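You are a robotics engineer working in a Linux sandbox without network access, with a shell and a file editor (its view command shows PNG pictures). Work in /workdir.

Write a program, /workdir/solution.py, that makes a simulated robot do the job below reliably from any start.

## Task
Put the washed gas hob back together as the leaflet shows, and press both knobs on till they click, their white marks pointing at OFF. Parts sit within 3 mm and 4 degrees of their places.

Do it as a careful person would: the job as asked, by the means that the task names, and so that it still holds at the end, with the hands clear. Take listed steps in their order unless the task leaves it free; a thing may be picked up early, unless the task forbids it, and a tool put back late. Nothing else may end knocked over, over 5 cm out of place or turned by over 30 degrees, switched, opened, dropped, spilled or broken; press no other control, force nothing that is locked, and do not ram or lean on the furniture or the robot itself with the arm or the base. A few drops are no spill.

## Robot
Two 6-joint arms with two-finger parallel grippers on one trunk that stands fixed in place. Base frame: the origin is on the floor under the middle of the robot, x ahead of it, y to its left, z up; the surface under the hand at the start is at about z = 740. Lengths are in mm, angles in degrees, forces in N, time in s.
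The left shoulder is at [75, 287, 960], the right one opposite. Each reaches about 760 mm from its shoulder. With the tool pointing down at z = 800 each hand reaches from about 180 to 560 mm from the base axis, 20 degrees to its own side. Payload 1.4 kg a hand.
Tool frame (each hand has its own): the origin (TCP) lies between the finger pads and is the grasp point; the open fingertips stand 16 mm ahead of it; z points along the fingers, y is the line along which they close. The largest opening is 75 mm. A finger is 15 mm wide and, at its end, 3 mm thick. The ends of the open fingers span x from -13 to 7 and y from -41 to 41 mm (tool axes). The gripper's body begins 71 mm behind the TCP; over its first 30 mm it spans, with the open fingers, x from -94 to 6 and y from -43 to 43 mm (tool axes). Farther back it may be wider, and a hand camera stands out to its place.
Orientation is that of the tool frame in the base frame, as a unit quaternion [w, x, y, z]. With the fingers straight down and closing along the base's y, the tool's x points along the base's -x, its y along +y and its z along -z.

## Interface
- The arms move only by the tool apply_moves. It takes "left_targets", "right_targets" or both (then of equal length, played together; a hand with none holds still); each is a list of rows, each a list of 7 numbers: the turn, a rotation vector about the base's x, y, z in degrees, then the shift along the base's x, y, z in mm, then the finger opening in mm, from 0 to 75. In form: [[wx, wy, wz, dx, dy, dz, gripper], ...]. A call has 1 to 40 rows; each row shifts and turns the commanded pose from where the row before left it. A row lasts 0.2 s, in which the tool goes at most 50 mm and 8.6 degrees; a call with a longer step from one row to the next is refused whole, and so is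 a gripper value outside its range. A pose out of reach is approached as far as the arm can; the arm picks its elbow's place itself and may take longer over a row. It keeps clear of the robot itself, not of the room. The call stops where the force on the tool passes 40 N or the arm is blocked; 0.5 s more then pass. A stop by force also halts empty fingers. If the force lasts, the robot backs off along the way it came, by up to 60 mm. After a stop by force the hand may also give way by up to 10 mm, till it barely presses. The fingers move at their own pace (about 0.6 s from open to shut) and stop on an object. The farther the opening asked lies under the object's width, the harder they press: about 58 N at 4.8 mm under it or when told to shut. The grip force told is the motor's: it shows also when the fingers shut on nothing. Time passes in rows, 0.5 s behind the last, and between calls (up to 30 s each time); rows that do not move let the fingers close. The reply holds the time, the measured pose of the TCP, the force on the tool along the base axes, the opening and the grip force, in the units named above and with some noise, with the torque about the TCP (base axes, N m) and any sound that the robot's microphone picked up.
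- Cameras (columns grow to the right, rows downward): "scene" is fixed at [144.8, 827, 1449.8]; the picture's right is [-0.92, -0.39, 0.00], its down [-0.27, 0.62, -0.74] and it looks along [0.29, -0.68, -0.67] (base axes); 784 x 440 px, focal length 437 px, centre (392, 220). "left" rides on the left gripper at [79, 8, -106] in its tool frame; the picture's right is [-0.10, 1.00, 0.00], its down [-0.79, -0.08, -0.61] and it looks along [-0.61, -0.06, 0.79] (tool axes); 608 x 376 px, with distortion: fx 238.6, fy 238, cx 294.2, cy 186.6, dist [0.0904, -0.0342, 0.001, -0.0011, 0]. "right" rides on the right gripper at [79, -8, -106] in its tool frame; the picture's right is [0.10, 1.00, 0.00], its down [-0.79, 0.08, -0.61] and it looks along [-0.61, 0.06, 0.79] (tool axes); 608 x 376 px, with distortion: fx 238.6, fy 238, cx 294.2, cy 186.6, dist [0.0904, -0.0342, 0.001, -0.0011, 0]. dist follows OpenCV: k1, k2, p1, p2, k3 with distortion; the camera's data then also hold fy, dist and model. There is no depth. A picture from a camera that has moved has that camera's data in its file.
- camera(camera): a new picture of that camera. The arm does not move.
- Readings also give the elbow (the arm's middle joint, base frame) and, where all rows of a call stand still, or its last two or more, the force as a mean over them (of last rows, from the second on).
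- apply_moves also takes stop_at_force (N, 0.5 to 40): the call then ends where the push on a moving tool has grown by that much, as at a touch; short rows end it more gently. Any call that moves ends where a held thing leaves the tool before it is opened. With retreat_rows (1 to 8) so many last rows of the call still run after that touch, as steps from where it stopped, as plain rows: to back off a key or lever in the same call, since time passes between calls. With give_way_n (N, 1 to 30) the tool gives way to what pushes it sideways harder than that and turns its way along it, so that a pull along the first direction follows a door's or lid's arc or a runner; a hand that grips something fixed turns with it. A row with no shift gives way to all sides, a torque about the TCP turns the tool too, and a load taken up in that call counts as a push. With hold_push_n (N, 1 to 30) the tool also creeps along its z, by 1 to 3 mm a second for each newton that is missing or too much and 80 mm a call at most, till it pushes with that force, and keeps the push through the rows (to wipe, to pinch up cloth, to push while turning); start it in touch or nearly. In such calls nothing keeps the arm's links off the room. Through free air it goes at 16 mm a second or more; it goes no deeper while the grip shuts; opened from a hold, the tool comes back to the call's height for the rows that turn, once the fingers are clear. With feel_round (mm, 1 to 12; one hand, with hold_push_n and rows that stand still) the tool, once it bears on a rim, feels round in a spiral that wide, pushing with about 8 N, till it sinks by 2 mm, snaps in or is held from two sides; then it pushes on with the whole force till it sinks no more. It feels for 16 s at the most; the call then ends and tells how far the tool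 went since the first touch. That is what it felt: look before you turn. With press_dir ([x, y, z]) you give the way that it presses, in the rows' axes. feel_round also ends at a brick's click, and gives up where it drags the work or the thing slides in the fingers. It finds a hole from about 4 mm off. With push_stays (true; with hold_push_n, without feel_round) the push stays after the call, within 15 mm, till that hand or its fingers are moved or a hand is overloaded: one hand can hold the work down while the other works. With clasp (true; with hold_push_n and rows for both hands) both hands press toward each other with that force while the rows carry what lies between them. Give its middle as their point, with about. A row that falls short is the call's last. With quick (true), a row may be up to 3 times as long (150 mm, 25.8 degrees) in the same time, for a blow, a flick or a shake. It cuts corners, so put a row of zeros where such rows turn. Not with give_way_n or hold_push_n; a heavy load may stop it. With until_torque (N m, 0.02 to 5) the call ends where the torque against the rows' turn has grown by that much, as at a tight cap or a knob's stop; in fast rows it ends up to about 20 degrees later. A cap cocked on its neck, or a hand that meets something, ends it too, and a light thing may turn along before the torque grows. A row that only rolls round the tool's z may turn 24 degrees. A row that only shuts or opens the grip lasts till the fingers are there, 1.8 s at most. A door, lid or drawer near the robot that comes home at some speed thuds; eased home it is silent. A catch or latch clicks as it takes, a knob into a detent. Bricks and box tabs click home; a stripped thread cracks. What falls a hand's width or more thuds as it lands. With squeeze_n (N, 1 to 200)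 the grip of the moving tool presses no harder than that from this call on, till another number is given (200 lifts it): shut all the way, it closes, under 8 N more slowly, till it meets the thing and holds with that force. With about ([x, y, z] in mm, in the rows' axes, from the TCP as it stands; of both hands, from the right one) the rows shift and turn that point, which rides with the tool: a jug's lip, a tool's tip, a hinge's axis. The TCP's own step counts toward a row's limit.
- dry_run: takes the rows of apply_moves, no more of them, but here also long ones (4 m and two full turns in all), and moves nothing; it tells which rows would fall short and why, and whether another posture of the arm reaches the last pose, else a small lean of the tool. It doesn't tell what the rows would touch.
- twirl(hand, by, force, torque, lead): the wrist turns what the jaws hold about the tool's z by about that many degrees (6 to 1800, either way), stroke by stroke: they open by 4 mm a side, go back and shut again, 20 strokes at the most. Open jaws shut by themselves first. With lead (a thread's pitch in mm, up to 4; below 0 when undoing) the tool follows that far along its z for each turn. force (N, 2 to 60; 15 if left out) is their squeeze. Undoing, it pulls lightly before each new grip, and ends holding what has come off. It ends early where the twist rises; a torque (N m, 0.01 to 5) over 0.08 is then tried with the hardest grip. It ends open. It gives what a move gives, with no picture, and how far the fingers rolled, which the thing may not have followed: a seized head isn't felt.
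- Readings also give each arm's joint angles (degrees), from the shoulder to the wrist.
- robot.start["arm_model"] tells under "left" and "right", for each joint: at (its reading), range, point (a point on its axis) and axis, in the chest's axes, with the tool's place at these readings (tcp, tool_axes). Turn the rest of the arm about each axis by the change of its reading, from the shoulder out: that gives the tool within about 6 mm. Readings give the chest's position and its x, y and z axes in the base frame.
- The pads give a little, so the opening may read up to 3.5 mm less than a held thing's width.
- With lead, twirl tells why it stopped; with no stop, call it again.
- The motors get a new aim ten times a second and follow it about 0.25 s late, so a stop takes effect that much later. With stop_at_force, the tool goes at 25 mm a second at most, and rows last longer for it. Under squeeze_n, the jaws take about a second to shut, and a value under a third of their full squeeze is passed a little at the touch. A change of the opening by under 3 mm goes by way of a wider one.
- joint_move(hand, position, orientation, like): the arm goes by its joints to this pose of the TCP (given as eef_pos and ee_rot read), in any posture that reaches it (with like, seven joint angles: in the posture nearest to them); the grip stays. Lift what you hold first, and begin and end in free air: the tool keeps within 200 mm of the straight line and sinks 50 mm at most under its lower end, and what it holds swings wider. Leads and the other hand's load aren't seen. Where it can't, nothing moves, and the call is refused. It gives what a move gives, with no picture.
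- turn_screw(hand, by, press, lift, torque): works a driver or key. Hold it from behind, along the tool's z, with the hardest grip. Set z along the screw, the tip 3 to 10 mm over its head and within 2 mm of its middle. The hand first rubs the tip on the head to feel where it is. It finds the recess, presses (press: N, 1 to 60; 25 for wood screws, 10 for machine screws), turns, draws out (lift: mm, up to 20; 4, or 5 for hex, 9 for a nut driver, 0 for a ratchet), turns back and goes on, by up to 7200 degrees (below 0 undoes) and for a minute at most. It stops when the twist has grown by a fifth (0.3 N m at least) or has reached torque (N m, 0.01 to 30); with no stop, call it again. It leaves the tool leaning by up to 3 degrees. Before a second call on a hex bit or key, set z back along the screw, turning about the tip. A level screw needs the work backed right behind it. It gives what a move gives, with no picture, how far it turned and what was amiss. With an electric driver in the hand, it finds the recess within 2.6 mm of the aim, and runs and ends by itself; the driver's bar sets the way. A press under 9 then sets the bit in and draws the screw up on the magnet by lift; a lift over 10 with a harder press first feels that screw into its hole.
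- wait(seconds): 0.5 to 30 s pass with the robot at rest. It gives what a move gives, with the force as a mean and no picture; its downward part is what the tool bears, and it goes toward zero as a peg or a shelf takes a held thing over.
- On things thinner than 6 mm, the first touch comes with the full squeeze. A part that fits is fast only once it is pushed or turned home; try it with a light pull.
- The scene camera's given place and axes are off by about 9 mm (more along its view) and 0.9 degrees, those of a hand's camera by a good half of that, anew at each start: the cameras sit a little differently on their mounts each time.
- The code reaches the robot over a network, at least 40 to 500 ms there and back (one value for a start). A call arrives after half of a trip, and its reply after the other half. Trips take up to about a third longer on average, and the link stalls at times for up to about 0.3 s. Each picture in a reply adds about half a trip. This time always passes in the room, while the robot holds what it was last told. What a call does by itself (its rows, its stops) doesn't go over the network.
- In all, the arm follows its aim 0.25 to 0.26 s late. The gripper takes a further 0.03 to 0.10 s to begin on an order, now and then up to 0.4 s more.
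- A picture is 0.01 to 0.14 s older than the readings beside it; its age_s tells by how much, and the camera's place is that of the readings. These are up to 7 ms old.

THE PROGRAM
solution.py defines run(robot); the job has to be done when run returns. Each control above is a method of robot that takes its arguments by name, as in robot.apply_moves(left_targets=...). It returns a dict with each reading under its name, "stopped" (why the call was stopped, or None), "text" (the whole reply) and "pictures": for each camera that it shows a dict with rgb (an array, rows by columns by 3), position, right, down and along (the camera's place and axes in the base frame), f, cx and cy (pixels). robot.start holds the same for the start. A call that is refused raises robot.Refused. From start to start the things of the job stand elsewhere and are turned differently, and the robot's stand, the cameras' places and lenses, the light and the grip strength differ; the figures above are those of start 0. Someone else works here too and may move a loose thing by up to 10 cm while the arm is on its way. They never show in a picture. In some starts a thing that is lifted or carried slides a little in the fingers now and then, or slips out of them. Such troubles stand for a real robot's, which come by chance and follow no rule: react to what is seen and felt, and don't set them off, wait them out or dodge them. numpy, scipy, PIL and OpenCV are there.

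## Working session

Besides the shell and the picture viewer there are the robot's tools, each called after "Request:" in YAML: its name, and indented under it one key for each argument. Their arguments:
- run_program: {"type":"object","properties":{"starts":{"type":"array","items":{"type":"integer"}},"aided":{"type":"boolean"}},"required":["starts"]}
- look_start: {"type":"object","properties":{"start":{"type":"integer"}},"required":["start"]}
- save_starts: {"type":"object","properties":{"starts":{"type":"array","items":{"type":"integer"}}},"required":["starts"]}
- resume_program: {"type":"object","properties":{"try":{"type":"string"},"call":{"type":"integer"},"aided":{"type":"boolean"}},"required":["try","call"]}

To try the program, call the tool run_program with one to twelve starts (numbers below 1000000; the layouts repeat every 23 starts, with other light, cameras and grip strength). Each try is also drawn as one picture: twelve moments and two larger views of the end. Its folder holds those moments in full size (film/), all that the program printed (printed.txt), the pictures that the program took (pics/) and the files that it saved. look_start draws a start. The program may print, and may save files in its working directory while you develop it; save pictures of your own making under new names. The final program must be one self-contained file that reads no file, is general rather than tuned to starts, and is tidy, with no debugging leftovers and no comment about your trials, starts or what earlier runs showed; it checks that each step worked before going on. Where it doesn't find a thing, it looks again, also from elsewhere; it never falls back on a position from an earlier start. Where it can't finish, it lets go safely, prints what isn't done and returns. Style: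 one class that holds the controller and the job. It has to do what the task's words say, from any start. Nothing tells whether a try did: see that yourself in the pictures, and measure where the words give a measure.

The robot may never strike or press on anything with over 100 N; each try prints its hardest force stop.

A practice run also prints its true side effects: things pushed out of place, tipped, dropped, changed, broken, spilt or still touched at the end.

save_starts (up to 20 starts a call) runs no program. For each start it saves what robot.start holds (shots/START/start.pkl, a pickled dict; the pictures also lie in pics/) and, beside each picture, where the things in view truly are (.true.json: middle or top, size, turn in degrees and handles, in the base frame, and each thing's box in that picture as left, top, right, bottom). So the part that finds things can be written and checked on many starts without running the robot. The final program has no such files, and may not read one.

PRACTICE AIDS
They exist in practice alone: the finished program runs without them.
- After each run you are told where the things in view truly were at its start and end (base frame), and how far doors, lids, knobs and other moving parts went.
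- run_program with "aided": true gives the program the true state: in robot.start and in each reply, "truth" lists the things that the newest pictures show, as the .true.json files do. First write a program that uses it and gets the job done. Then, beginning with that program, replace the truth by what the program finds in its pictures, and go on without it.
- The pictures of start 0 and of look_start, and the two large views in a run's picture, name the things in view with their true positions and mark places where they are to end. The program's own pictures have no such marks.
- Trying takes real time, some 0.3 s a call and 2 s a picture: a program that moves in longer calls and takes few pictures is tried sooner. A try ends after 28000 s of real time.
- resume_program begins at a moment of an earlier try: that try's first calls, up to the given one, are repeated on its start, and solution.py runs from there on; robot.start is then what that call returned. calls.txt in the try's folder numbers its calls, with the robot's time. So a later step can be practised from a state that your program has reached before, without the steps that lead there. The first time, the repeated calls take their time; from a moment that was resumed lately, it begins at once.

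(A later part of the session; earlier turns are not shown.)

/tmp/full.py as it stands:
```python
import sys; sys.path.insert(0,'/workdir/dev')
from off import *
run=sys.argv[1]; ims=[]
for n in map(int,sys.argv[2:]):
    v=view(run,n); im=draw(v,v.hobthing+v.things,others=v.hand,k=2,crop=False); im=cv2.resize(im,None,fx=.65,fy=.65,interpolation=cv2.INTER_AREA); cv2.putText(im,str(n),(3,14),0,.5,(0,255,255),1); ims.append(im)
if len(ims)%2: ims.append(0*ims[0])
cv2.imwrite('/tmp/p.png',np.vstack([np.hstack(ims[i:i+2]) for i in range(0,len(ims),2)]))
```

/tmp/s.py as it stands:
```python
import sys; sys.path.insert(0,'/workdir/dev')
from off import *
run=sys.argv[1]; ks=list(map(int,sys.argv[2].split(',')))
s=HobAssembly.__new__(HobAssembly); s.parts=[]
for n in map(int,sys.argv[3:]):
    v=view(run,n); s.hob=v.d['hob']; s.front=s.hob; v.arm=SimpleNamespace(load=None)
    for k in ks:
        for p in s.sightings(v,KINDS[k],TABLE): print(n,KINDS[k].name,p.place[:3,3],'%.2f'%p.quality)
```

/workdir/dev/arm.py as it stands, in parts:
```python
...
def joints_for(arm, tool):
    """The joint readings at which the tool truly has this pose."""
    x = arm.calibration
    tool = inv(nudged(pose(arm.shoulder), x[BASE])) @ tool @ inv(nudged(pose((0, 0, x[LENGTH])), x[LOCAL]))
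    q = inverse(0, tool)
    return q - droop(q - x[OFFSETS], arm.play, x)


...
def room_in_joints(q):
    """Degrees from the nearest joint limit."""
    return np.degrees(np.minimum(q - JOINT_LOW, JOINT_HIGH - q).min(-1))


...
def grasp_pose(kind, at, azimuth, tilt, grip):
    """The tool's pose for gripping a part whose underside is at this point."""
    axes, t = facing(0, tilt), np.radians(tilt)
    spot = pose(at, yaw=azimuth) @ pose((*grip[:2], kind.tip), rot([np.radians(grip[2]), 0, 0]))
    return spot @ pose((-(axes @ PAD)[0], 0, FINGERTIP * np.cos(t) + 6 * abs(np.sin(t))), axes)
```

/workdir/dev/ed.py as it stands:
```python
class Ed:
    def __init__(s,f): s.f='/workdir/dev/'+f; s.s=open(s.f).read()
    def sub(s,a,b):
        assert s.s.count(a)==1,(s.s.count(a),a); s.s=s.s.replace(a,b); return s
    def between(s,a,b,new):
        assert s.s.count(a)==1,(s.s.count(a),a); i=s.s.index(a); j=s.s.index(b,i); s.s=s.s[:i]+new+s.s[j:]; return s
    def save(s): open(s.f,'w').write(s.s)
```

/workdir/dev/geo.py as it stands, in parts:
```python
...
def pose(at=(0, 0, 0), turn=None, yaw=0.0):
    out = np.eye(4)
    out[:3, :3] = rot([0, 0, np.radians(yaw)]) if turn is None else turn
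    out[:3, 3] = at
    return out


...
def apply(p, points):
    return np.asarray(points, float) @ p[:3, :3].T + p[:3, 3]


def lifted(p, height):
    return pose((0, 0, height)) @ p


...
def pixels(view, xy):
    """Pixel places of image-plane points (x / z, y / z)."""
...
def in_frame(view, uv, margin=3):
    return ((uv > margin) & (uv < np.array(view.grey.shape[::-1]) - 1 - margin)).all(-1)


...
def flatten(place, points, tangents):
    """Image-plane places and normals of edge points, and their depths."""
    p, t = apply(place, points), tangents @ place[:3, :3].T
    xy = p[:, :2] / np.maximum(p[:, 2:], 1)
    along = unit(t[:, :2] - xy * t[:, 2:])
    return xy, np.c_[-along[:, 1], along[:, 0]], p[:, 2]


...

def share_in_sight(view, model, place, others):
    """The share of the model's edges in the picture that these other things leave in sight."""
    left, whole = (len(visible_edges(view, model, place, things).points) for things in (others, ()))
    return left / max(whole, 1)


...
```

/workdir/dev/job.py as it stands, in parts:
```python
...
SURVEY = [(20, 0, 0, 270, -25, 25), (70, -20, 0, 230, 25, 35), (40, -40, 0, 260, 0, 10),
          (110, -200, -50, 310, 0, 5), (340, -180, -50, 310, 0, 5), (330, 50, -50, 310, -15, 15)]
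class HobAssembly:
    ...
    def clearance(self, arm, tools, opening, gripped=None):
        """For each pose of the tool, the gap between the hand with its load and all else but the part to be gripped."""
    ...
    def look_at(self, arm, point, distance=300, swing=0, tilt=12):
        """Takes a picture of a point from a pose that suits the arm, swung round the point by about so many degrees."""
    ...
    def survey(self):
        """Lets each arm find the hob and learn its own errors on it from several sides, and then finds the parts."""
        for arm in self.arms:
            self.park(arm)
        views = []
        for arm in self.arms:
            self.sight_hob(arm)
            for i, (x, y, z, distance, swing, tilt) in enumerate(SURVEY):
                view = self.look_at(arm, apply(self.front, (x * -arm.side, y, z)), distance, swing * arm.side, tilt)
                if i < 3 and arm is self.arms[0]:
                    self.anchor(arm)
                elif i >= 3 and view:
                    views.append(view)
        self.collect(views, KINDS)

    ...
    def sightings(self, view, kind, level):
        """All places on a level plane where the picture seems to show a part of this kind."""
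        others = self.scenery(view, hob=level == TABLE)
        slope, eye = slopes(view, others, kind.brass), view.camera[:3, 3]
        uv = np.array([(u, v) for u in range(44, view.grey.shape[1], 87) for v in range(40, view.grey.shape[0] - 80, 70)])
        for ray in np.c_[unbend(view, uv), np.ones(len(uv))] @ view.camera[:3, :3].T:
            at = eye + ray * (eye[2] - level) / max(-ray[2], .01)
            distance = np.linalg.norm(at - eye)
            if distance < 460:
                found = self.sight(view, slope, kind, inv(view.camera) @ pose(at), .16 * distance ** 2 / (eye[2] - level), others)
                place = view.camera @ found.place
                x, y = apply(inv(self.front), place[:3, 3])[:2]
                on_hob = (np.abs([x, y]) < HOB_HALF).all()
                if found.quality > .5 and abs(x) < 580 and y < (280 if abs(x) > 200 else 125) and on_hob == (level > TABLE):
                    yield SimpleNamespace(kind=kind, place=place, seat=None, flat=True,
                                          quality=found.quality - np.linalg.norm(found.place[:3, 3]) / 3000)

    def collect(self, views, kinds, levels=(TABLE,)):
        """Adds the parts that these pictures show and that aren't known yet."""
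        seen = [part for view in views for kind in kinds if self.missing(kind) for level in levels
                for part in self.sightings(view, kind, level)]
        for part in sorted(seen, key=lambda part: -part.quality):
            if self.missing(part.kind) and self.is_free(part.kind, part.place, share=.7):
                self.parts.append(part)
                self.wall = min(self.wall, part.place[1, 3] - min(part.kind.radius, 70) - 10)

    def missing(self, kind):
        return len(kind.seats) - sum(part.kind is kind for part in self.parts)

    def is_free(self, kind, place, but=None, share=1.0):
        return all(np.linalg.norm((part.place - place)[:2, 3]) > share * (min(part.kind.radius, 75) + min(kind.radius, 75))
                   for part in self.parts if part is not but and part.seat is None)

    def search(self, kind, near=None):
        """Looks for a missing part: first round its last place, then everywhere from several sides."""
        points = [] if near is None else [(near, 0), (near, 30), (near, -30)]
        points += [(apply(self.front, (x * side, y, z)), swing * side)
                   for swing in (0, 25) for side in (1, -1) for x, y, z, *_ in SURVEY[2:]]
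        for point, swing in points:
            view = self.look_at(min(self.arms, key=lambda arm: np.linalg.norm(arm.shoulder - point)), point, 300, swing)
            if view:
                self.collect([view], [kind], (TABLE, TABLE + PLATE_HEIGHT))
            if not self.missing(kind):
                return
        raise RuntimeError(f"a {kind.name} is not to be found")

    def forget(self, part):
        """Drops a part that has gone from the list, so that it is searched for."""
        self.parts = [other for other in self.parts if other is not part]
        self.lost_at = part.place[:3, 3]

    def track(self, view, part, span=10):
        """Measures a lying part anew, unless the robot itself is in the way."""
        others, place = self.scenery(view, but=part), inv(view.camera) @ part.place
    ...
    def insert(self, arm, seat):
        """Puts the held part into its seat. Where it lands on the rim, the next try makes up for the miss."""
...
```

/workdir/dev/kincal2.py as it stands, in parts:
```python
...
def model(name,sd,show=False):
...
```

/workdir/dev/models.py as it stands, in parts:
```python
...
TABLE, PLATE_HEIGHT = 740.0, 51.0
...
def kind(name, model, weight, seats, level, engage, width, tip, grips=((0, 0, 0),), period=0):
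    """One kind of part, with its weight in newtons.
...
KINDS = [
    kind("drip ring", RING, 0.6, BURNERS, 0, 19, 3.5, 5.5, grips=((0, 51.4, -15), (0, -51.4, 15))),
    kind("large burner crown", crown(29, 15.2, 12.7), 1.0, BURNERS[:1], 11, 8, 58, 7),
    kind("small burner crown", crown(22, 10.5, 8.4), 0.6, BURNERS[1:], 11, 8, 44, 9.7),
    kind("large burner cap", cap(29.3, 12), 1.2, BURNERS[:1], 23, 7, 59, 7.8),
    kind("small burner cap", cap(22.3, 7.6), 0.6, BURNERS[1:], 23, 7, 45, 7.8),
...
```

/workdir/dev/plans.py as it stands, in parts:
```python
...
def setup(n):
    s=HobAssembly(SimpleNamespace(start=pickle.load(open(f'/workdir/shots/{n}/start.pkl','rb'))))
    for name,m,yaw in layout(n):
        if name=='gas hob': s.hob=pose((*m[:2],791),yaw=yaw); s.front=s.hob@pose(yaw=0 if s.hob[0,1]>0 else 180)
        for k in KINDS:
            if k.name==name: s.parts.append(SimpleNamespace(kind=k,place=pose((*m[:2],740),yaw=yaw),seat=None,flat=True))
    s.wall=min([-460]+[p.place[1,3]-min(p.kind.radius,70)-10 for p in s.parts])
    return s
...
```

View /tmp/p.png

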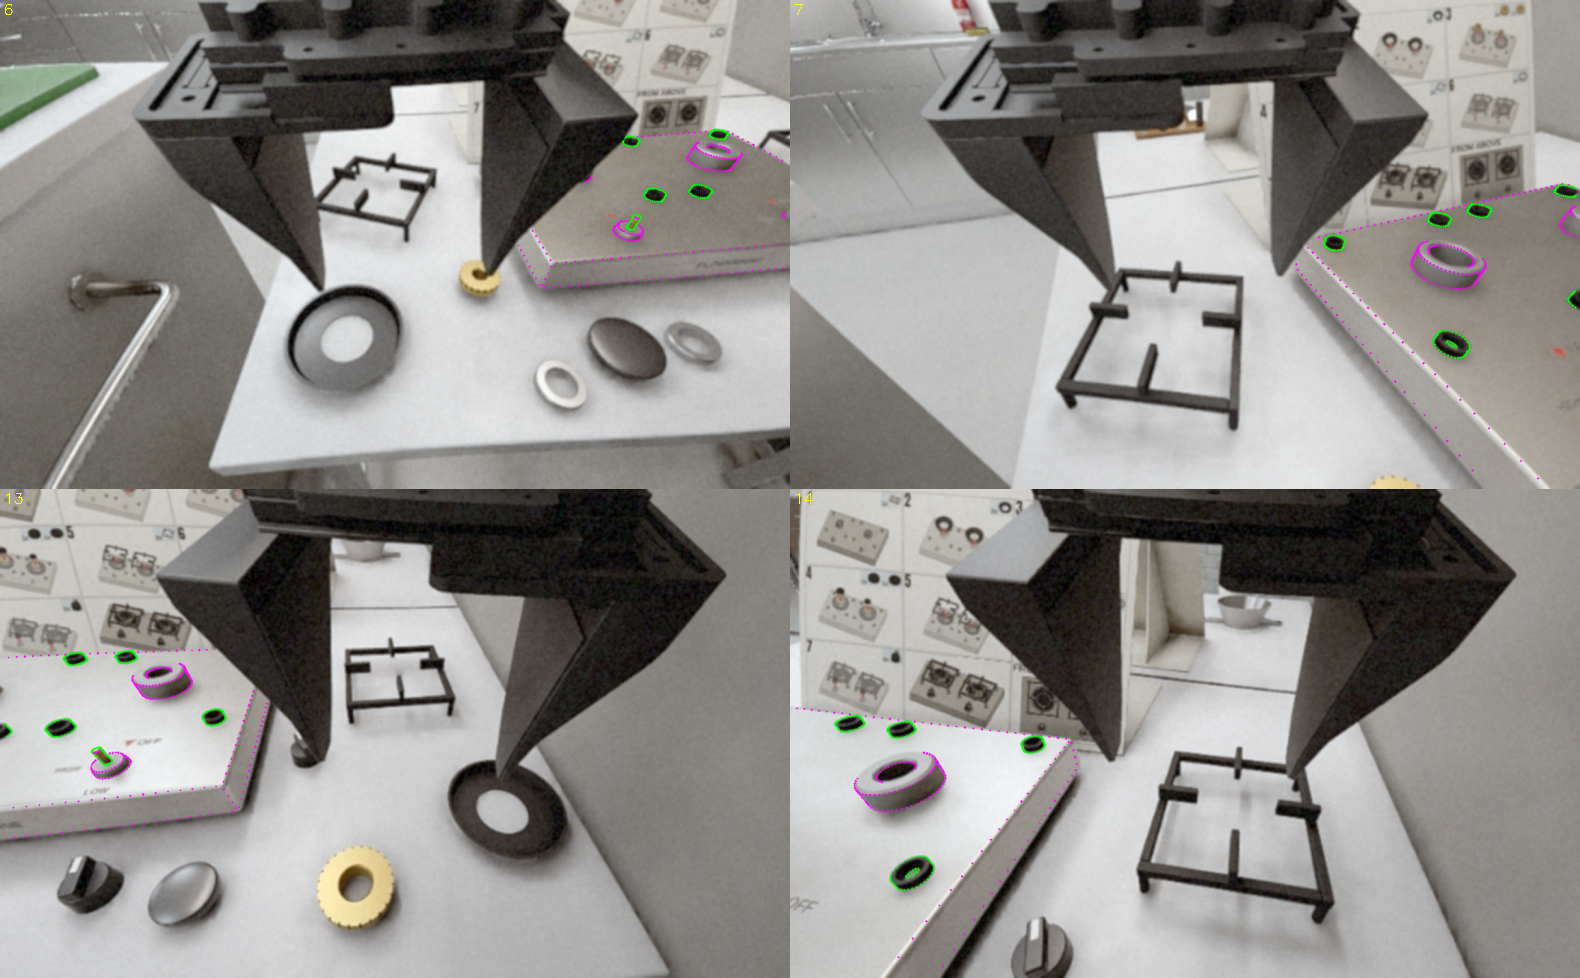

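```bash
cd /workdir/dev; cat > /tmp/e.py <<'E'
from ed import Ed
Ed('geo.py').sub('''def share_in_sight(''','''def share_in_frame(view, model, place):
    return in_frame(view, pixels(view, flatten(place, model.points, model.tangents)[0])).mean()


def share_in_sight(''').save()
e=Ed('job.py')
e.sub('''                if found.quality > .5 and abs(x) < 580 and y < (280 if abs(x) > 200 else 125) and on_hob == (level > TABLE):
                    yield SimpleNamespace(kind=kind, place=place, seat=None, flat=True,
                                          quality=found.quality - np.linalg.norm(found.place[:3, 3]) / 3000)
''','''                quality = found.quality * share_in_frame(view, kind.model, found.place)
                if quality > .5 and abs(x) < 580 and y < (280 if abs(x) > 200 else 125) and on_hob == (level > TABLE):
                    yield SimpleNamespace(kind=kind, place=place, seat=None, flat=True, quality=quality - distance / 3000)
''')
e.between('''    def collect(self''','''    def missing(''','''    def collect(self, views, kinds, levels=(TABLE,), earlier=()):
        """Adds the missing parts that these pictures show, and then those of an earlier list that nothing speaks against."""
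        seen = [part for view in views if view for kind in kinds if self.missing(kind) for level in levels
                for part in self.sightings(view, kind, level)]
        for part in [*sorted(seen, key=lambda part: -part.quality), *earlier]:
            if self.missing(part.kind) and self.is_free(part.kind, part.place, share=.7):
                self.parts.append(part)
                self.wall = min(self.wall, part.place[1, 3] - min(part.kind.radius, 70) - 10)

''')
e.between('''    def search(self''','''    def forget(''','''    def search(self, kind, near=None):
        """Looks for a missing part: first round its last place, then everywhere, taking stock of all loose parts anew."""
        def view_of(point, swing):
            return self.look_at(min(self.arms, key=lambda arm: np.linalg.norm(arm.shoulder - point)), point, 300, swing)

        levels = TABLE, TABLE + PLATE_HEIGHT
        for swing in (0, 30, -30) * (near is not None):
            self.collect([view_of(near, swing)], [kind], levels)
            if not self.missing(kind):
                return
        for swing in (20, -20, 0):
            views = [view_of(apply(self.front, (x * side, y, z)), swing * side) for side in (1, -1) for x, y, z, *_ in SURVEY[2:]]
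            loose = [part for part in self.parts if part.seat is None]
            self.parts = [part for part in self.parts if part.seat is not None]
            self.collect(views, KINDS, levels, loose)
            if not self.missing(kind):
                return
        raise RuntimeError(f"a {kind.name} is not to be found")

''')
e.sub('''                elif i >= 3 and view:
''','''                elif i >= 3:
''').save()
E
PYTHONPATH=. python3 /tmp/e.py; cd ..; python3 /tmp/s.py 027_start9 1,2 5 6 12 13; python3 /tmp/full.py 027_start9 12
```

```text
5 small burner crown [420.19 223.45 740.04] 0.65
5 small burner crown [420.08 223.42 740.14] 0.65
5 small burner crown [420.16 223.43 740.06] 0.63
5 small burner crown [420.02 223.4  740.21] 0.63
6 small burner crown [418.98 223.16 739.86] 0.71
13 large burner crown [ 339.6  -322.72  740.13] 0.79
13 large burner crown [ 339.69 -322.69  739.99] 0.79
13 large burner crown [ 339.85 -322.46  739.94] 0.79
```

View /tmp/p.png

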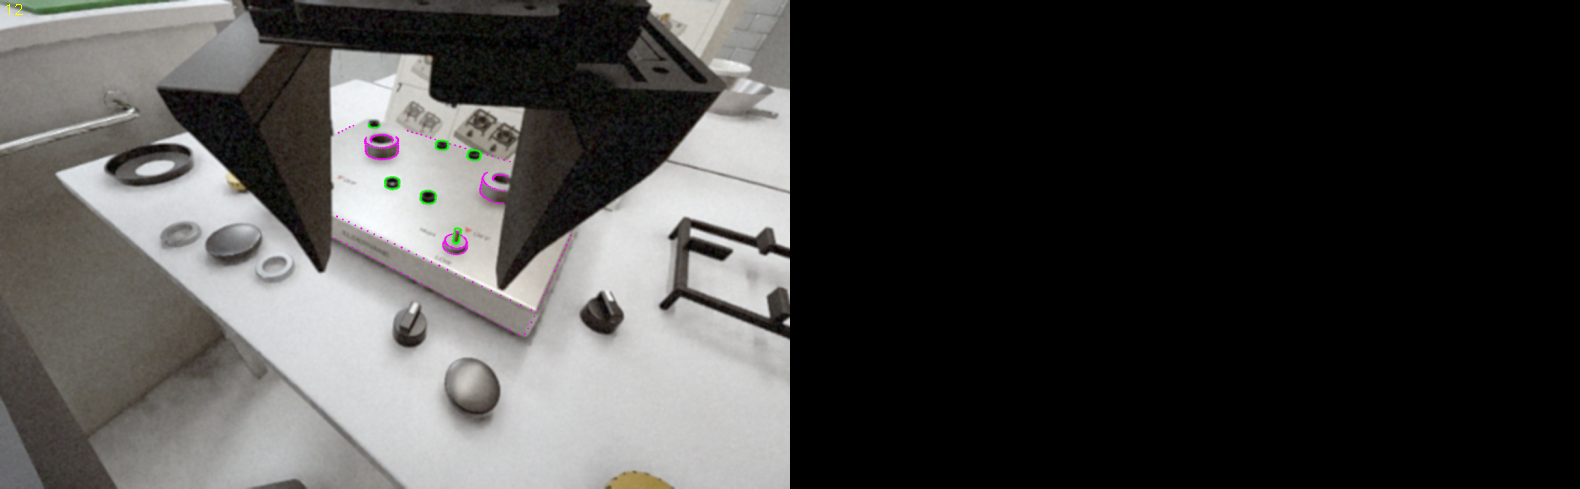

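Request:
run_program:
  starts: [9,10,11,14,15,16]
  aided: true

```text
start 9: the program ran to its end; ended at 665 s after 329 calls; force stops 0; side effects: none; picture: runs/028_start9/film.png
truly, at the start (base frame, mm): gas hob middle [526.0, -19.0, 776.0], turned -87.0 degrees; drip ring middle [356.0, 367.0, 748.0], turned -3.0 degrees; large burner crown middle [333.0, -322.0, 749.0], turned 37.0 degrees; large burner cap middle [327.0, 114.0, 748.0], turned -92.0 degrees; pan support middle [579.0, 337.0, 765.0], turned 158.0 degrees; knob bezel middle [332.0, 48.0, 744.0], turned -90.0 degrees; drip ring middle [396.0, -465.0, 748.0], turned -43.0 degrees; small burner crown middle [414.0, 224.0, 749.0], turned -161.0 degrees; small burner cap middle [344.0, -194.0, 748.0], turned -50.0 degrees; pan support middle [612.0, -375.0, 765.0], turned 92.0 degrees; knob bezel middle [300.0, 181.0, 744.0], turned -3.0 degrees; hob knob middle [358.0, -121.0, 755.0], turned -78.0 degrees; hob knob middle [487.0, -263.0, 755.0], turned -59.0 degrees
truly, at the end (base frame, mm): gas hob middle [526.0, -19.0, 776.0], turned -87.0 degrees; drip ring middle [557.0, 75.0, 798.0], turned -29.0 degrees; large burner crown middle [556.0, 76.0, 811.0], turned 139.0 degrees; large burner cap middle [556.0, 76.0, 822.0], turned -80.0 degrees; pan support middle [555.0, 75.0, 815.0], turned -177.0 degrees; knob bezel middle [443.0, -117.0, 794.0], turned -117.0 degrees; drip ring middle [566.0, -110.0, 798.0], turned 15.0 degrees; small burner crown middle [565.0, -110.0, 811.0], turned -148.0 degrees; small burner cap middle [565.0, -110.0, 822.0], turned -47.0 degrees; pan support middle [566.0, -110.0, 815.0], turned 93.0 degrees; knob bezel middle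 [433.0, 70.0, 794.0], turned 29.0 degrees; hob knob middle [434.0, 70.0, 814.0], turned -87.0 degrees; hob knob middle [443.0, -116.0, 814.0], turned -87.0 degrees; colander middle [230.0, 780.0, 953.0], turned 110.0 degrees
The hob is put together.

start 10: the program ran to its end; ended at 827 s after 348 calls; force stops 0; side effects: none; picture: runs/028_start10/film.png
truly, at the start (base frame, mm): gas hob middle [540.0, 14.0, 776.0], turned -88.0 degrees; drip ring middle [419.0, 389.0, 748.0], turned -13.0 degrees; large burner crown middle [356.0, -295.0, 749.0], turned -67.0 degrees; large burner cap middle [346.0, -80.0, 748.0], turned -96.0 degrees; pan support middle [623.0, 375.0, 765.0], turned 1.0 degrees; knob bezel middle [498.0, 272.0, 744.0], turned 100.0 degrees; drip ring middle [329.0, -428.0, 748.0], turned -108.0 degrees; small burner crown middle [355.0, 213.0, 749.0], turned 59.0 degrees; small burner cap middle [361.0, -202.0, 748.0], turned -110.0 degrees; pan support middle [665.0, -326.0, 765.0], turned 73.0 degrees; knob bezel middle [446.0, -252.0, 744.0], turned -66.0 degrees; hob knob middle [354.0, 102.0, 755.0], turned -62.0 degrees; hob knob middle [455.0, -370.0, 755.0], turned -166.0 degrees
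truly, at the end (base frame, mm): gas hob middle [540.0, 14.0, 776.0], turned -88.0 degrees; drip ring middle [571.0, 108.0, 798.0], turned -62.0 degrees; large burner crown middle [571.0, 107.0, 811.0], turned -32.0 degrees; large burner cap middle [571.0, 107.0, 822.0], turned -74.0 degrees; pan support middle [571.0, 107.0, 815.0], turned 2.0 degrees; knob bezel middle [449.0, 103.0, 794.0], turned 91.0 degrees; drip ring middle [578.0, -78.0, 798.0], turned -48.0 degrees; small burner crown middle [577.0, -78.0, 811.0], turned 23.0 degrees; small burner cap middle [577.0, -78.0, 822.0], turned -97.0 degrees; pan support middle [577.0, -78.0, 815.0], turned 92.0 degrees; knob bezel middle [455.0, -81.0, 794.0], turned -103.0 degrees; hob knob middle [449.0, 104.0, 814.0], turned -87.0 degrees; hob knob middle [455.0, -82.0, 814.0], turned -88.0 degrees
Trying again: the knob bezel is not where it was
The hob is put together.

start 11: the program ran to its end; ended at 793 s after 354 calls; force stops 0; side effects: none; picture: runs/028_start11/film.png
truly, at the start (base frame, mm): gas hob middle [572.0, 15.0, 776.0], turned -91.0 degrees; drip ring middle [444.0, 409.0, 748.0], turned -71.0 degrees; large burner crown middle [465.0, -311.0, 749.0], turned -87.0 degrees; large burner cap middle [542.0, 283.0, 748.0], turned -174.0 degrees; pan support middle [690.0, 327.0, 765.0], turned -83.0 degrees; knob bezel middle [406.0, 111.0, 744.0], turned -84.0 degrees; drip ring middle [400.0, -418.0, 748.0], turned 1.0 degrees; small burner crown middle [413.0, 258.0, 749.0], turned -26.0 degrees; small burner cap middle [389.0, -190.0, 748.0], turned -87.0 degrees; pan support middle [659.0, -365.0, 765.0], turned 95.0 degrees; knob bezel middle [381.0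, -125.0, 744.0], turned -94.0 degrees; hob knob middle [363.0, -9.0, 755.0], turned 138.0 degrees; hob knob middle [565.0, -228.0, 755.0], turned -127.0 degrees; colander middle [280.0, 830.0, 953.0], turned 110.0 degrees
truly, at the end (base frame, mm): gas hob middle [572.0, 15.0, 776.0], turned -91.0 degrees; drip ring middle [609.0, 107.0, 798.0], turned -107.0 degrees; large burner crown middle [609.0, 106.0, 811.0], turned -30.0 degrees; large burner cap middle [609.0, 106.0, 822.0], turned 174.0 degrees; pan support middle [608.0, 108.0, 815.0], turned -91.0 degrees; knob bezel middle [487.0, 109.0, 794.0], turned -115.0 degrees; drip ring middle [605.0, -79.0, 798.0], turned 58.0 degrees; small burner crown middle [604.0, -79.0, 811.0], turned -47.0 degrees; small burner cap middle [604.0, -79.0, 822.0], turned -109.0 degrees; pan support middle [604.0, -79.0, 815.0], turned 89.0 degrees; knob bezel middle [483.0, -76.0, 794.0], turned -95.0 degrees; hob knob middle [486.0, 109.0, 814.0], turned -91.0 degrees; hob knob middle [482.0, -76.0, 814.0], turned -92.0 degrees
Trying again: the drip ring is not where it was
The hob is put together.

start 14: the program ran to its end; ended at 835 s after 382 calls; force stops 0; side effects: none; picture: runs/028_start14/film.png
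truly, at the start (base frame, mm): gas hob middle [597.0, 34.0, 776.0], turned -88.0 degrees; drip ring middle [474.0, 450.0, 748.0], turned 144.0 degrees; large burner crown middle [383.0, -226.0, 749.0], turned -94.0 degrees; large burner cap middle [418.0, 120.0, 748.0], turned 175.0 degrees; pan support middle [645.0, 365.0, 765.0], turned 176.0 degrees; knob bezel middle [336.0, 24.0, 744.0], turned 126.0 degrees; drip ring middle [418.0, -360.0, 748.0], turned 13.0 degrees; small burner crown middle [409.0, 281.0, 749.0], turned -123.0 degrees; small burner cap middle [416.0, -133.0, 748.0], turned -51.0 degrees; pan support middle [595.0, -316.0, 765.0], turned 115.0 degrees; knob bezel middle [345.0, -43.0, 744.0], turned -11.0 degrees; hob knob middle [417.0, -9.0, 755.0], turned -110.0 degrees; hob knob middle [458.0, -243.0, 755.0], turned -168.0 degrees
truly, at the end (base frame, mm): gas hob middle [597.0, 34.0, 776.0], turned -88.0 degrees; drip ring middle [629.0, 127.0, 798.0], turned 98.0 degrees; large burner crown middle [628.0, 128.0, 811.0], turned -50.0 degrees; large burner cap middle [629.0, 128.0, 822.0], turned 177.0 degrees; pan support middle [628.0, 128.0, 815.0], turned -178.0 degrees; knob bezel middle [506.0, 124.0, 794.0], turned 147.0 degrees; drip ring middle [636.0, -58.0, 798.0], turned 69.0 degrees; small burner crown middle [635.0, -58.0, 811.0], turned -161.0 degrees; small burner cap middle [635.0, -57.0, 822.0], turned -58.0 degrees; pan support middle [635.0, -57.0, 815.0], turned 92.0 degrees; knob bezel middle [513.0, -62.0, 794.0], turned -27.0 degrees; hob knob middle [506.0, 124.0, 814.0], turned -88.0 degrees; hob knob middle [513.0, -62.0, 814.0], turned -90.0 degrees
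The hob is put together.

start 15: the program ran to its end; ended at 820 s after 354 calls; force stops 0; side effects: none; picture: runs/028_start15/film.png
truly, at the start (base frame, mm): gas hob middle [545.0, 49.0, 776.0], turned -89.0 degrees; drip ring middle [412.0, 484.0, 748.0], turned 108.0 degrees; large burner crown middle [359.0, -142.0, 749.0], turned -110.0 degrees; large burner cap middle [371.0, 356.0, 748.0], turned 165.0 degrees; pan support middle [600.0, 424.0, 765.0], turned 6.0 degrees; knob bezel middle [265.0, 127.0, 744.0], turned -120.0 degrees; drip ring middle [362.0, -369.0, 748.0], turned -155.0 degrees; small burner crown middle [373.0, 230.0, 749.0], turned -13.0 degrees; small burner cap middle [308.0, 12.0, 748.0], turned -1.0 degrees; pan support middle [602.0, -282.0, 765.0], turned 130.0 degrees; knob bezel middle [300.0, 249.0, 744.0], turned -154.0 degrees; hob knob middle [329.0, 109.0, 755.0], turned 170.0 degrees; hob knob middle [429.0, -227.0, 755.0], turned -107.0 degrees
truly, at the end (base frame, mm): gas hob middle [545.0, 49.0, 776.0], turned -89.0 degrees; drip ring middle [577.0, 143.0, 798.0], turned 64.0 degrees; large burner crown middle [579.0, 142.0, 811.0], turned -71.0 degrees; large burner cap middle [579.0, 142.0, 822.0], turned 145.0 degrees; pan support middle [579.0, 142.0, 815.0], turned 1.0 degrees; knob bezel middle [459.0, -45.0, 794.0], turned -170.0 degrees; drip ring middle [582.0, -43.0, 798.0], turned -92.0 degrees; small burner crown middle [581.0, -43.0, 811.0], turned -23.0 degrees; small burner cap middle [581.0, -43.0, 822.0], turned -41.0 degrees; pan support middle [581.0, -43.0, 815.0], turned 91.0 degrees; knob bezel middle [456.0, 141.0, 794.0], turned -134.0 degrees; hob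 knob middle [456.0, 141.0, 814.0], turned -88.0 degrees; hob knob middle [459.0, -45.0, 814.0], turned -89.0 degrees
The hob is put together.

start 16: the program ran to its end; ended at 834 s after 359 calls; force stops 0; side effects: none; picture: runs/028_start16/film.png
truly, at the start (base frame, mm): gas hob middle [588.0, -21.0, 776.0], turned -90.0 degrees; drip ring middle [418.0, 360.0, 748.0], turned 128.0 degrees; large burner crown middle [378.0, -281.0, 749.0], turned -75.0 degrees; large burner cap middle [484.0, 222.0, 748.0], turned -5.0 degrees; pan support middle [719.0, 273.0, 765.0], turned -79.0 degrees; knob bezel middle [375.0, 59.0, 744.0], turned 58.0 degrees; drip ring middle [419.0, -414.0, 748.0], turned -42.0 degrees; small burner crown middle [368.0, 152.0, 749.0], turned -23.0 degrees; small burner cap middle [382.0, -199.0, 748.0], turned -158.0 degrees; pan support middle [591.0, -377.0, 765.0], turned -91.0 degrees; knob bezel middle [370.0, -116.0, 744.0], turned -67.0 degrees; hob knob middle [362.0, -23.0, 755.0], turned -69.0 degrees; hob knob middle [461.0, -268.0, 755.0], turned 154.0 degrees
truly, at the end (base frame, mm): gas hob middle [588.0, -21.0, 776.0], turned -90.0 degrees; drip ring middle [622.0, 72.0, 798.0], turned 110.0 degrees; large burner crown middle [622.0, 72.0, 811.0], turned -35.0 degrees; large burner cap middle [622.0, 72.0, 822.0], turned 25.0 degrees; pan support middle [622.0, 72.0, 815.0], turned -90.0 degrees; knob bezel middle [500.0, 72.0, 794.0], turned 69.0 degrees; drip ring middle [622.0, -113.0, 798.0], turned 8.0 degrees; small burner crown middle [622.0, -114.0, 811.0], turned -61.0 degrees; small burner cap middle [622.0, -114.0, 822.0], turned -158.0 degrees; pan support middle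 [621.0, -113.0, 815.0], turned -90.0 degrees; knob bezel middle [499.0, -115.0, 794.0], turned -97.0 degrees; hob knob middle [500.0, 72.0, 814.0], turned -89.0 degrees; hob knob middle [500.0, -114.0, 814.0], turned -90.0 degrees
The hob is put together.
```

```bash
cd /workdir; ls runs/028_start9; for r in runs/02[78]*; do echo $r; grep -E "TROUBLE|SEARCH|SEATED.*False|REPLY|END" $r/log.txt | grep -v "joints allow" | cut -c1-150 | head -8; done 2>&1 | grep -v "027_start9" | grep -v "large burner crown" | head -80
```

```text
calls.txt
film
film.png
log.txt
pics
printed.txt
rec.pkl
solution.py
v
runs/027_start2
349 717   REPLY ['heard: snap']
391 808   REPLY ['heard: snap']
399 826 END real 660s cpu 103
runs/027_start4
188 422 SEATED small burner cap False [-1.9 -3.4 -1.4 | 1.8 -2.5 0.0]
352 736   REPLY ['heard: snap']
375 782   REPLY ['heard: snap']
383 799 END real 645s cpu 106
runs/027_start6
315 667   REPLY ['heard: snap']
322 686 TROUBLE the hob knob is not where it was
324 690 SEARCH hob knob [ 452.5 -216.2  739.1]
354 747   REPLY ['heard: snap']
362 765 END real 625s cpu 105
runs/028_start10
266 649 TROUBLE the knob bezel is not where it was
268 654 SEARCH knob bezel [ 452.5 -248.5  740.8]
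316 751   REPLY ['heard: snap']
340 807   REPLY ['heard: snap']
348 827 END real 698s cpu 91
runs/028_start11
34 121 TROUBLE the drip ring is not where it was
36 126 SEARCH drip ring [431.3 399.4 739.9]
322 722   REPLY ['heard: snap']
346 774   REPLY ['heard: snap']
354 793 END real 666s cpu 91
runs/028_start14
345 751   REPLY ['heard: snap']
374 815   REPLY ['heard: snap']
382 835 END real 667s cpu 96
runs/028_start15
238 530 SEARCH knob bezel None
320 751   REPLY ['heard: snap']
346 801   REPLY ['heard: snap']
354 820 END real 724s cpu 134
runs/028_start16
325 754   REPLY ['heard: snap']
351 814   REPLY ['heard: snap']
359 834 END real 683s cpu 90
runs/028_start9
296 605   REPLY ['heard: snap']
321 648   REPLY ['heard: snap']
329 665 END real 575s cpu 91
```

Request:
run_program:
  starts: [19,20,22,12]
  aided: true

```text
start 19: the program ran to its end; ended at 750 s after 334 calls; force stops 0; side effects: none; picture: runs/029_start19/film.png
truly, at the start (base frame, mm): gas hob middle [508.0, 70.0, 776.0], turned -90.0 degrees; drip ring middle [365.0, 459.0, 748.0], turned 101.0 degrees; large burner crown middle [316.0, -248.0, 749.0], turned -175.0 degrees; large burner cap middle [336.0, 237.0, 748.0], turned 0.0 degrees; pan support middle [626.0, 377.0, 765.0], turned -159.0 degrees; knob bezel middle [318.0, 108.0, 744.0], turned 4.0 degrees; drip ring middle [378.0, -352.0, 748.0], turned -178.0 degrees; small burner crown middle [448.0, 334.0, 749.0], turned -23.0 degrees; small burner cap middle [338.0, -124.0, 748.0], turned -99.0 degrees; pan support middle [561.0, -253.0, 765.0], turned -148.0 degrees; knob bezel middle [294.0, -51.0, 744.0], turned 39.0 degrees; hob knob middle [335.0, 45.0, 755.0], turned 93.0 degrees; hob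 knob middle [415.0, -231.0, 755.0], turned -41.0 degrees
truly, at the end (base frame, mm): gas hob middle [508.0, 70.0, 776.0], turned -90.0 degrees; drip ring middle [542.0, 162.0, 798.0], turned 61.0 degrees; large burner crown middle [543.0, 163.0, 811.0], turned -125.0 degrees; large burner cap middle [543.0, 163.0, 822.0], turned 9.0 degrees; pan support middle [542.0, 163.0, 815.0], turned -180.0 degrees; knob bezel middle [421.0, 162.0, 794.0], turned 24.0 degrees; drip ring middle [543.0, -22.0, 798.0], turned -125.0 degrees; small burner crown middle [542.0, -23.0, 811.0], turned -53.0 degrees; small burner cap middle [543.0, -23.0, 822.0], turned -100.0 degrees; pan support middle [543.0, -23.0, 815.0], turned -180.0 degrees; knob bezel middle [421.0, -23.0, 794.0], turned 8.0 degrees; hob knob middle [420.0, 163.0, 814.0], turned -90.0 degrees; hob knob middle [420.0, -23.0, 814.0], turned -90.0 degrees
The hob is put together.

start 20: the program ran to its end; ended at 829 s after 346 calls; force stops 0; side effects: none; picture: runs/029_start20/film.png
truly, at the start (base frame, mm): gas hob middle [480.0, -3.0, 776.0], turned -88.0 degrees; drip ring middle [308.0, 403.0, 748.0], turned 21.0 degrees; large burner crown middle [287.0, -240.0, 749.0], turned -18.0 degrees; large burner cap middle [268.0, 140.0, 748.0], turned -2.0 degrees; pan support middle [566.0, 330.0, 765.0], turned -152.0 degrees; knob bezel middle [426.0, 265.0, 744.0], turned -3.0 degrees; drip ring middle [297.0, -428.0, 748.0], turned -176.0 degrees; small burner crown middle [332.0, 255.0, 749.0], turned -18.0 degrees; small burner cap middle [286.0, -134.0, 748.0], turned -26.0 degrees; pan support middle [635.0, -340.0, 765.0], turned 163.0 degrees; knob bezel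 middle [303.0, -55.0, 744.0], turned -179.0 degrees; hob knob middle [295.0, 29.0, 755.0], turned -113.0 degrees; hob knob middle [424.0, -369.0, 755.0], turned -168.0 degrees; potato middle [480.0, 790.0, 937.0], turned 90.0 degrees
truly, at the end (base frame, mm): gas hob middle [480.0, -3.0, 776.0], turned -88.0 degrees; drip ring middle [510.0, 92.0, 798.0], turned -27.0 degrees; large burner crown middle [511.0, 91.0, 811.0], turned 24.0 degrees; large burner cap middle [511.0, 91.0, 822.0], turned 40.0 degrees; pan support middle [511.0, 91.0, 815.0], turned -178.0 degrees; knob bezel middle [390.0, 87.0, 794.0], turned -21.0 degrees; drip ring middle [518.0, -94.0, 798.0], turned -126.0 degrees; small burner crown middle [517.0, -94.0, 811.0], turned -65.0 degrees; small burner cap middle [517.0, -95.0, 822.0], turned -45.0 degrees; pan support middle [517.0, -95.0, 815.0], turned -178.0 degrees; knob bezel middle [396.0, -98.0, 794.0], turned 172.0 degrees; hob knob middle [389.0, 87.0, 814.0], turned -88.0 degrees; hob knob middle [396.0, -99.0, 814.0], turned -88.0 degrees
The hob is put together.

start 22: the program ran to its end; ended at 725 s after 366 calls; force stops 0; side effects: none; picture: runs/029_start22/film.png
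truly, at the start (base frame, mm): gas hob middle [536.0, -19.0, 776.0], turned -88.0 degrees; drip ring middle [476.0, 293.0, 748.0], turned 161.0 degrees; large burner crown middle [349.0, -309.0, 749.0], turned -1.0 degrees; large burner cap middle [322.0, 156.0, 748.0], turned -115.0 degrees; pan support middle [690.0, 298.0, 765.0], turned -148.0 degrees; knob bezel middle [354.0, 38.0, 744.0], turned 126.0 degrees; drip ring middle [361.0, -428.0, 748.0], turned -115.0 degrees; small burner crown middle [358.0, 347.0, 749.0], turned 2.0 degrees; small burner cap middle [352.0, -158.0, 748.0], turned -3.0 degrees; pan support middle [537.0, -361.0, 765.0], turned 97.0 degrees; knob bezel middle [325.0, -236.0, 744.0], turned 116.0 degrees; hob knob middle [304.0, -45.0, 755.0], turned 104.0 degrees; hob knob middle [421.0, -302.0, 755.0], turned -60.0 degrees
truly, at the end (base frame, mm): gas hob middle [537.0, -19.0, 776.0], turned -88.0 degrees; drip ring middle [569.0, 74.0, 798.0], turned 158.0 degrees; large burner crown middle [568.0, 75.0, 811.0], turned 92.0 degrees; large burner cap middle [568.0, 74.0, 822.0], turned -73.0 degrees; pan support middle [567.0, 75.0, 815.0], turned -178.0 degrees; knob bezel middle [447.0, 71.0, 794.0], turned 118.0 degrees; drip ring middle [574.0, -111.0, 798.0], turned -76.0 degrees; small burner crown middle [573.0, -111.0, 811.0], turned -105.0 degrees; small burner cap middle [574.0, -112.0, 822.0], turned -10.0 degrees; pan support middle [574.0, -111.0, 815.0], turned 92.0 degrees; knob bezel middle [451.0, -115.0, 794.0], turned 108.0 degrees; hob knob middle [446.0, 71.0, 814.0], turned -88.0 degrees; hob knob middle [451.0, -115.0, 814.0], turned -88.0 degrees; colander middle [230.0, 780.0, 953.0], turned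 110.0 degrees; pot of basil middle [-10.0, 720.0, 1000.0], turned 90.0 degrees
The hob is put together.

start 12: the program ran to its end; ended at 610 s after 273 calls; force stops 0; side effects: none; picture: runs/029_start12/film.png
truly, at the start (base frame, mm): gas hob middle [658.0, -8.0, 776.0], turned 90.0 degrees; drip ring middle [455.0, 468.0, 748.0], turned 40.0 degrees; large burner crown middle [414.0, -211.0, 749.0], turned -79.0 degrees; large burner cap middle [467.0, 313.0, 748.0], turned -78.0 degrees; pan support middle [636.0, 392.0, 765.0], turned 165.0 degrees; knob bezel middle [412.0, 156.0, 744.0], turned -27.0 degrees; drip ring middle [462.0, -353.0, 748.0], turned 87.0 degrees; small burner crown middle [386.0, 293.0, 749.0], turned 177.0 degrees; small burner cap middle [476.0, -94.0, 748.0], turned -112.0 degrees; pan support middle [636.0, -321.0, 765.0], turned 80.0 degrees; knob bezel middle [427.0, -25.0, 744.0], turned -100.0 degrees; hob knob middle [445.0, 41.0, 755.0], turned -47.0 degrees; hob knob middle [487.0, -182.0, 755.0], turned 55.0 degrees
truly, at the end (base frame, mm): gas hob middle [658.0, -8.0, 776.0], turned 90.0 degrees; drip ring middle [625.0, 84.0, 798.0], turned -34.0 degrees; large burner crown middle [626.0, -101.0, 811.0], turned -67.0 degrees; large burner cap middle [625.0, -101.0, 822.0], turned -127.0 degrees; pan support middle [625.0, 85.0, 815.0], turned -180.0 degrees; knob bezel middle [412.0, 156.0, 744.0], turned -27.0 degrees; drip ring middle [625.0, -101.0, 798.0], turned 118.0 degrees; small burner crown middle [624.0, 85.0, 811.0], turned 118.0 degrees; small burner cap middle [624.0, 85.0, 822.0], turned -91.0 degrees; pan support middle [625.0, -101.0, 815.0], turned 90.0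 degrees; knob bezel middle [427.0, -25.0, 744.0], turned -100.0 degrees; hob knob middle [445.0, 41.0, 755.0], turned -47.0 degrees; hob knob middle [487.0, -182.0, 755.0], turned 55.0 degrees
Trying again: no grasp brings the knob bezel to its place
Trying again: no grasp brings the knob bezel to its place
Trying again: no grasp brings the knob bezel to its place
Trying again: no grasp brings the knob bezel to its place
Trying again: no grasp brings the knob bezel to its place
Trying again: no grasp brings the knob bezel to its place
Trying again: no grasp brings the knob bezel to its place
Trying again: no grasp brings the knob bezel to its place
Trying again: no grasp brings the knob bezel to its place
Trying again: no grasp brings the knob bezel to its place
Not in place: knob bezel, knob bezel, hob knob, hob knob
```

```bash
cd /workdir; cat > /tmp/r12.py <<'E'
import sys; sys.path.insert(0,'/workdir/dev')
from plans import *
s=setup(12); hob0=s.hob.copy()
for d in (0,45,80,100,120,140):
    s.hob=pose((-d,0,0))@hob0; s.front=s.hob@pose(yaw=180)
    s.parts=[SimpleNamespace(kind=k,place=s.hob@seat,seat=i,flat=False) for k in KINDS[:6] for i,seat in enumerate(k.seats)]
    for k in KINDS[6:]:
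        for i,seat in enumerate(k.seats):
            seat=s.hob@seat; res=[]
            for arm in s.arms:
                G=[(az,t) for az in range(-180,180,10) for t in range(-80,81,5)]
                T=[grasp_pose(k,seat[:3,3],az,t,(0,0,0)) for az,t in G]
                q=np.array([joints_for(arm,lifted(t,10)) for t in T]); room=room_in_joints(q)
                ok=np.flatnonzero(room>-8)
                if len(ok):
                    gap=s.clearance(arm,np.array(T)[ok],k.opening,1)
                    res+=[(min(room[j],20)+min(g,8)*2,arm.name,G[j],round(room[j]),round(g),np.degrees(q[j]).round().astype(int).tolist()) for j,g in zip(ok,gap)]
            res.sort(key=lambda r:-r[0]); print(d,k.name,i,res[0][1:] if res else None)
E
python3 /tmp/r12.py; ls shots/12/pics
```

```text
0 knob bezel 0 ('right', (50, 70), 4, -5, [8, 82, 35, 0, 39, 17])
0 knob bezel 1 ('left', (-50, 70), 1, -5, [-10, 83, 32, 1, -37, -16])
0 hob knob 0 ('right', (50, 75), 13, -5, [8, 78, 44, -12, 41, 13])
0 hob knob 1 ('left', (-50, 75), 11, -5, [-9, 79, 42, -11, -39, -13])
45 knob bezel 0 ('right', (50, 70), 35, -5, [9, 66, 66, -17, 38, 17])
45 knob bezel 1 ('left', (-50, 70), 34, -5, [-10, 67, 65, -17, -37, -16])
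45 hob knob 0 ('right', (60, 70), 23, -1, [7, 70, 54, -3, 49, 24])
45 hob knob 1 ('left', (-60, 70), 22, -1, [-9, 71, 53, -3, -47, -23])
80 knob bezel 0 ('right', (60, 55), 23, -1, [10, 65, 54, 18, 39, 34])
80 knob bezel 1 ('left', (-10, 45), 25, 1, [-21, 62, 56, 17, 8, 8])
80 hob knob 0 ('right', (10, 40), 14, 6, [19, 65, 45, 30, -6, -7])
80 hob knob 1 ('left', (-10, 45), 24, 4, [-21, 61, 55, 19, 8, 8])
100 knob bezel 0 ('right', (10, 35), 14, 3, [20, 65, 45, 35, -6, -8])
100 knob bezel 1 ('left', (-10, 40), 24, 2, [-22, 61, 55, 24, 7, 9])
100 hob knob 0 ('right', (40, 40), 22, 7, [16, 61, 53, 29, 15, 19])
100 hob knob 1 ('left', (-40, 40), 19, 7, [-17, 62, 50, 30, -14, -18])
120 knob bezel 0 ('right', (20, 30), 13, 8, [19, 65, 44, 41, 0, 1])
120 knob bezel 1 ('left', (-40, 35), 20, 4, [-19, 62, 51, 34, -12, -18])
120 hob knob 0 ('right', (0, 35), 22, 9, [22, 60, 53, 34, -12, -18])
120 hob knob 1 ('left', (-30, 35), 22, 9, [-20, 60, 53, 33, -6, -8])
140 knob bezel 0 ('right', (0, 30), 22, 11, [22, 60, 53, 38, -11, -19])
140 knob bezel 1 ('left', (-30, 30), 22, 8, [-21, 61, 53, 37, -5, -8])
140 hob knob 0 ('right', (-20, 35), 21, 12, [25, 60, 52, 42, -24, -39])
140 hob knob 1 ('left', (-80, 55), 24, 8, [-11, 62, 55, 36, -50, -57])
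000_left.json
000_left.png
000_left.true.json
000_right.json
000_right.png
000_right.true.json
000_scene.json
000_scene.png
000_scene.true.json
```

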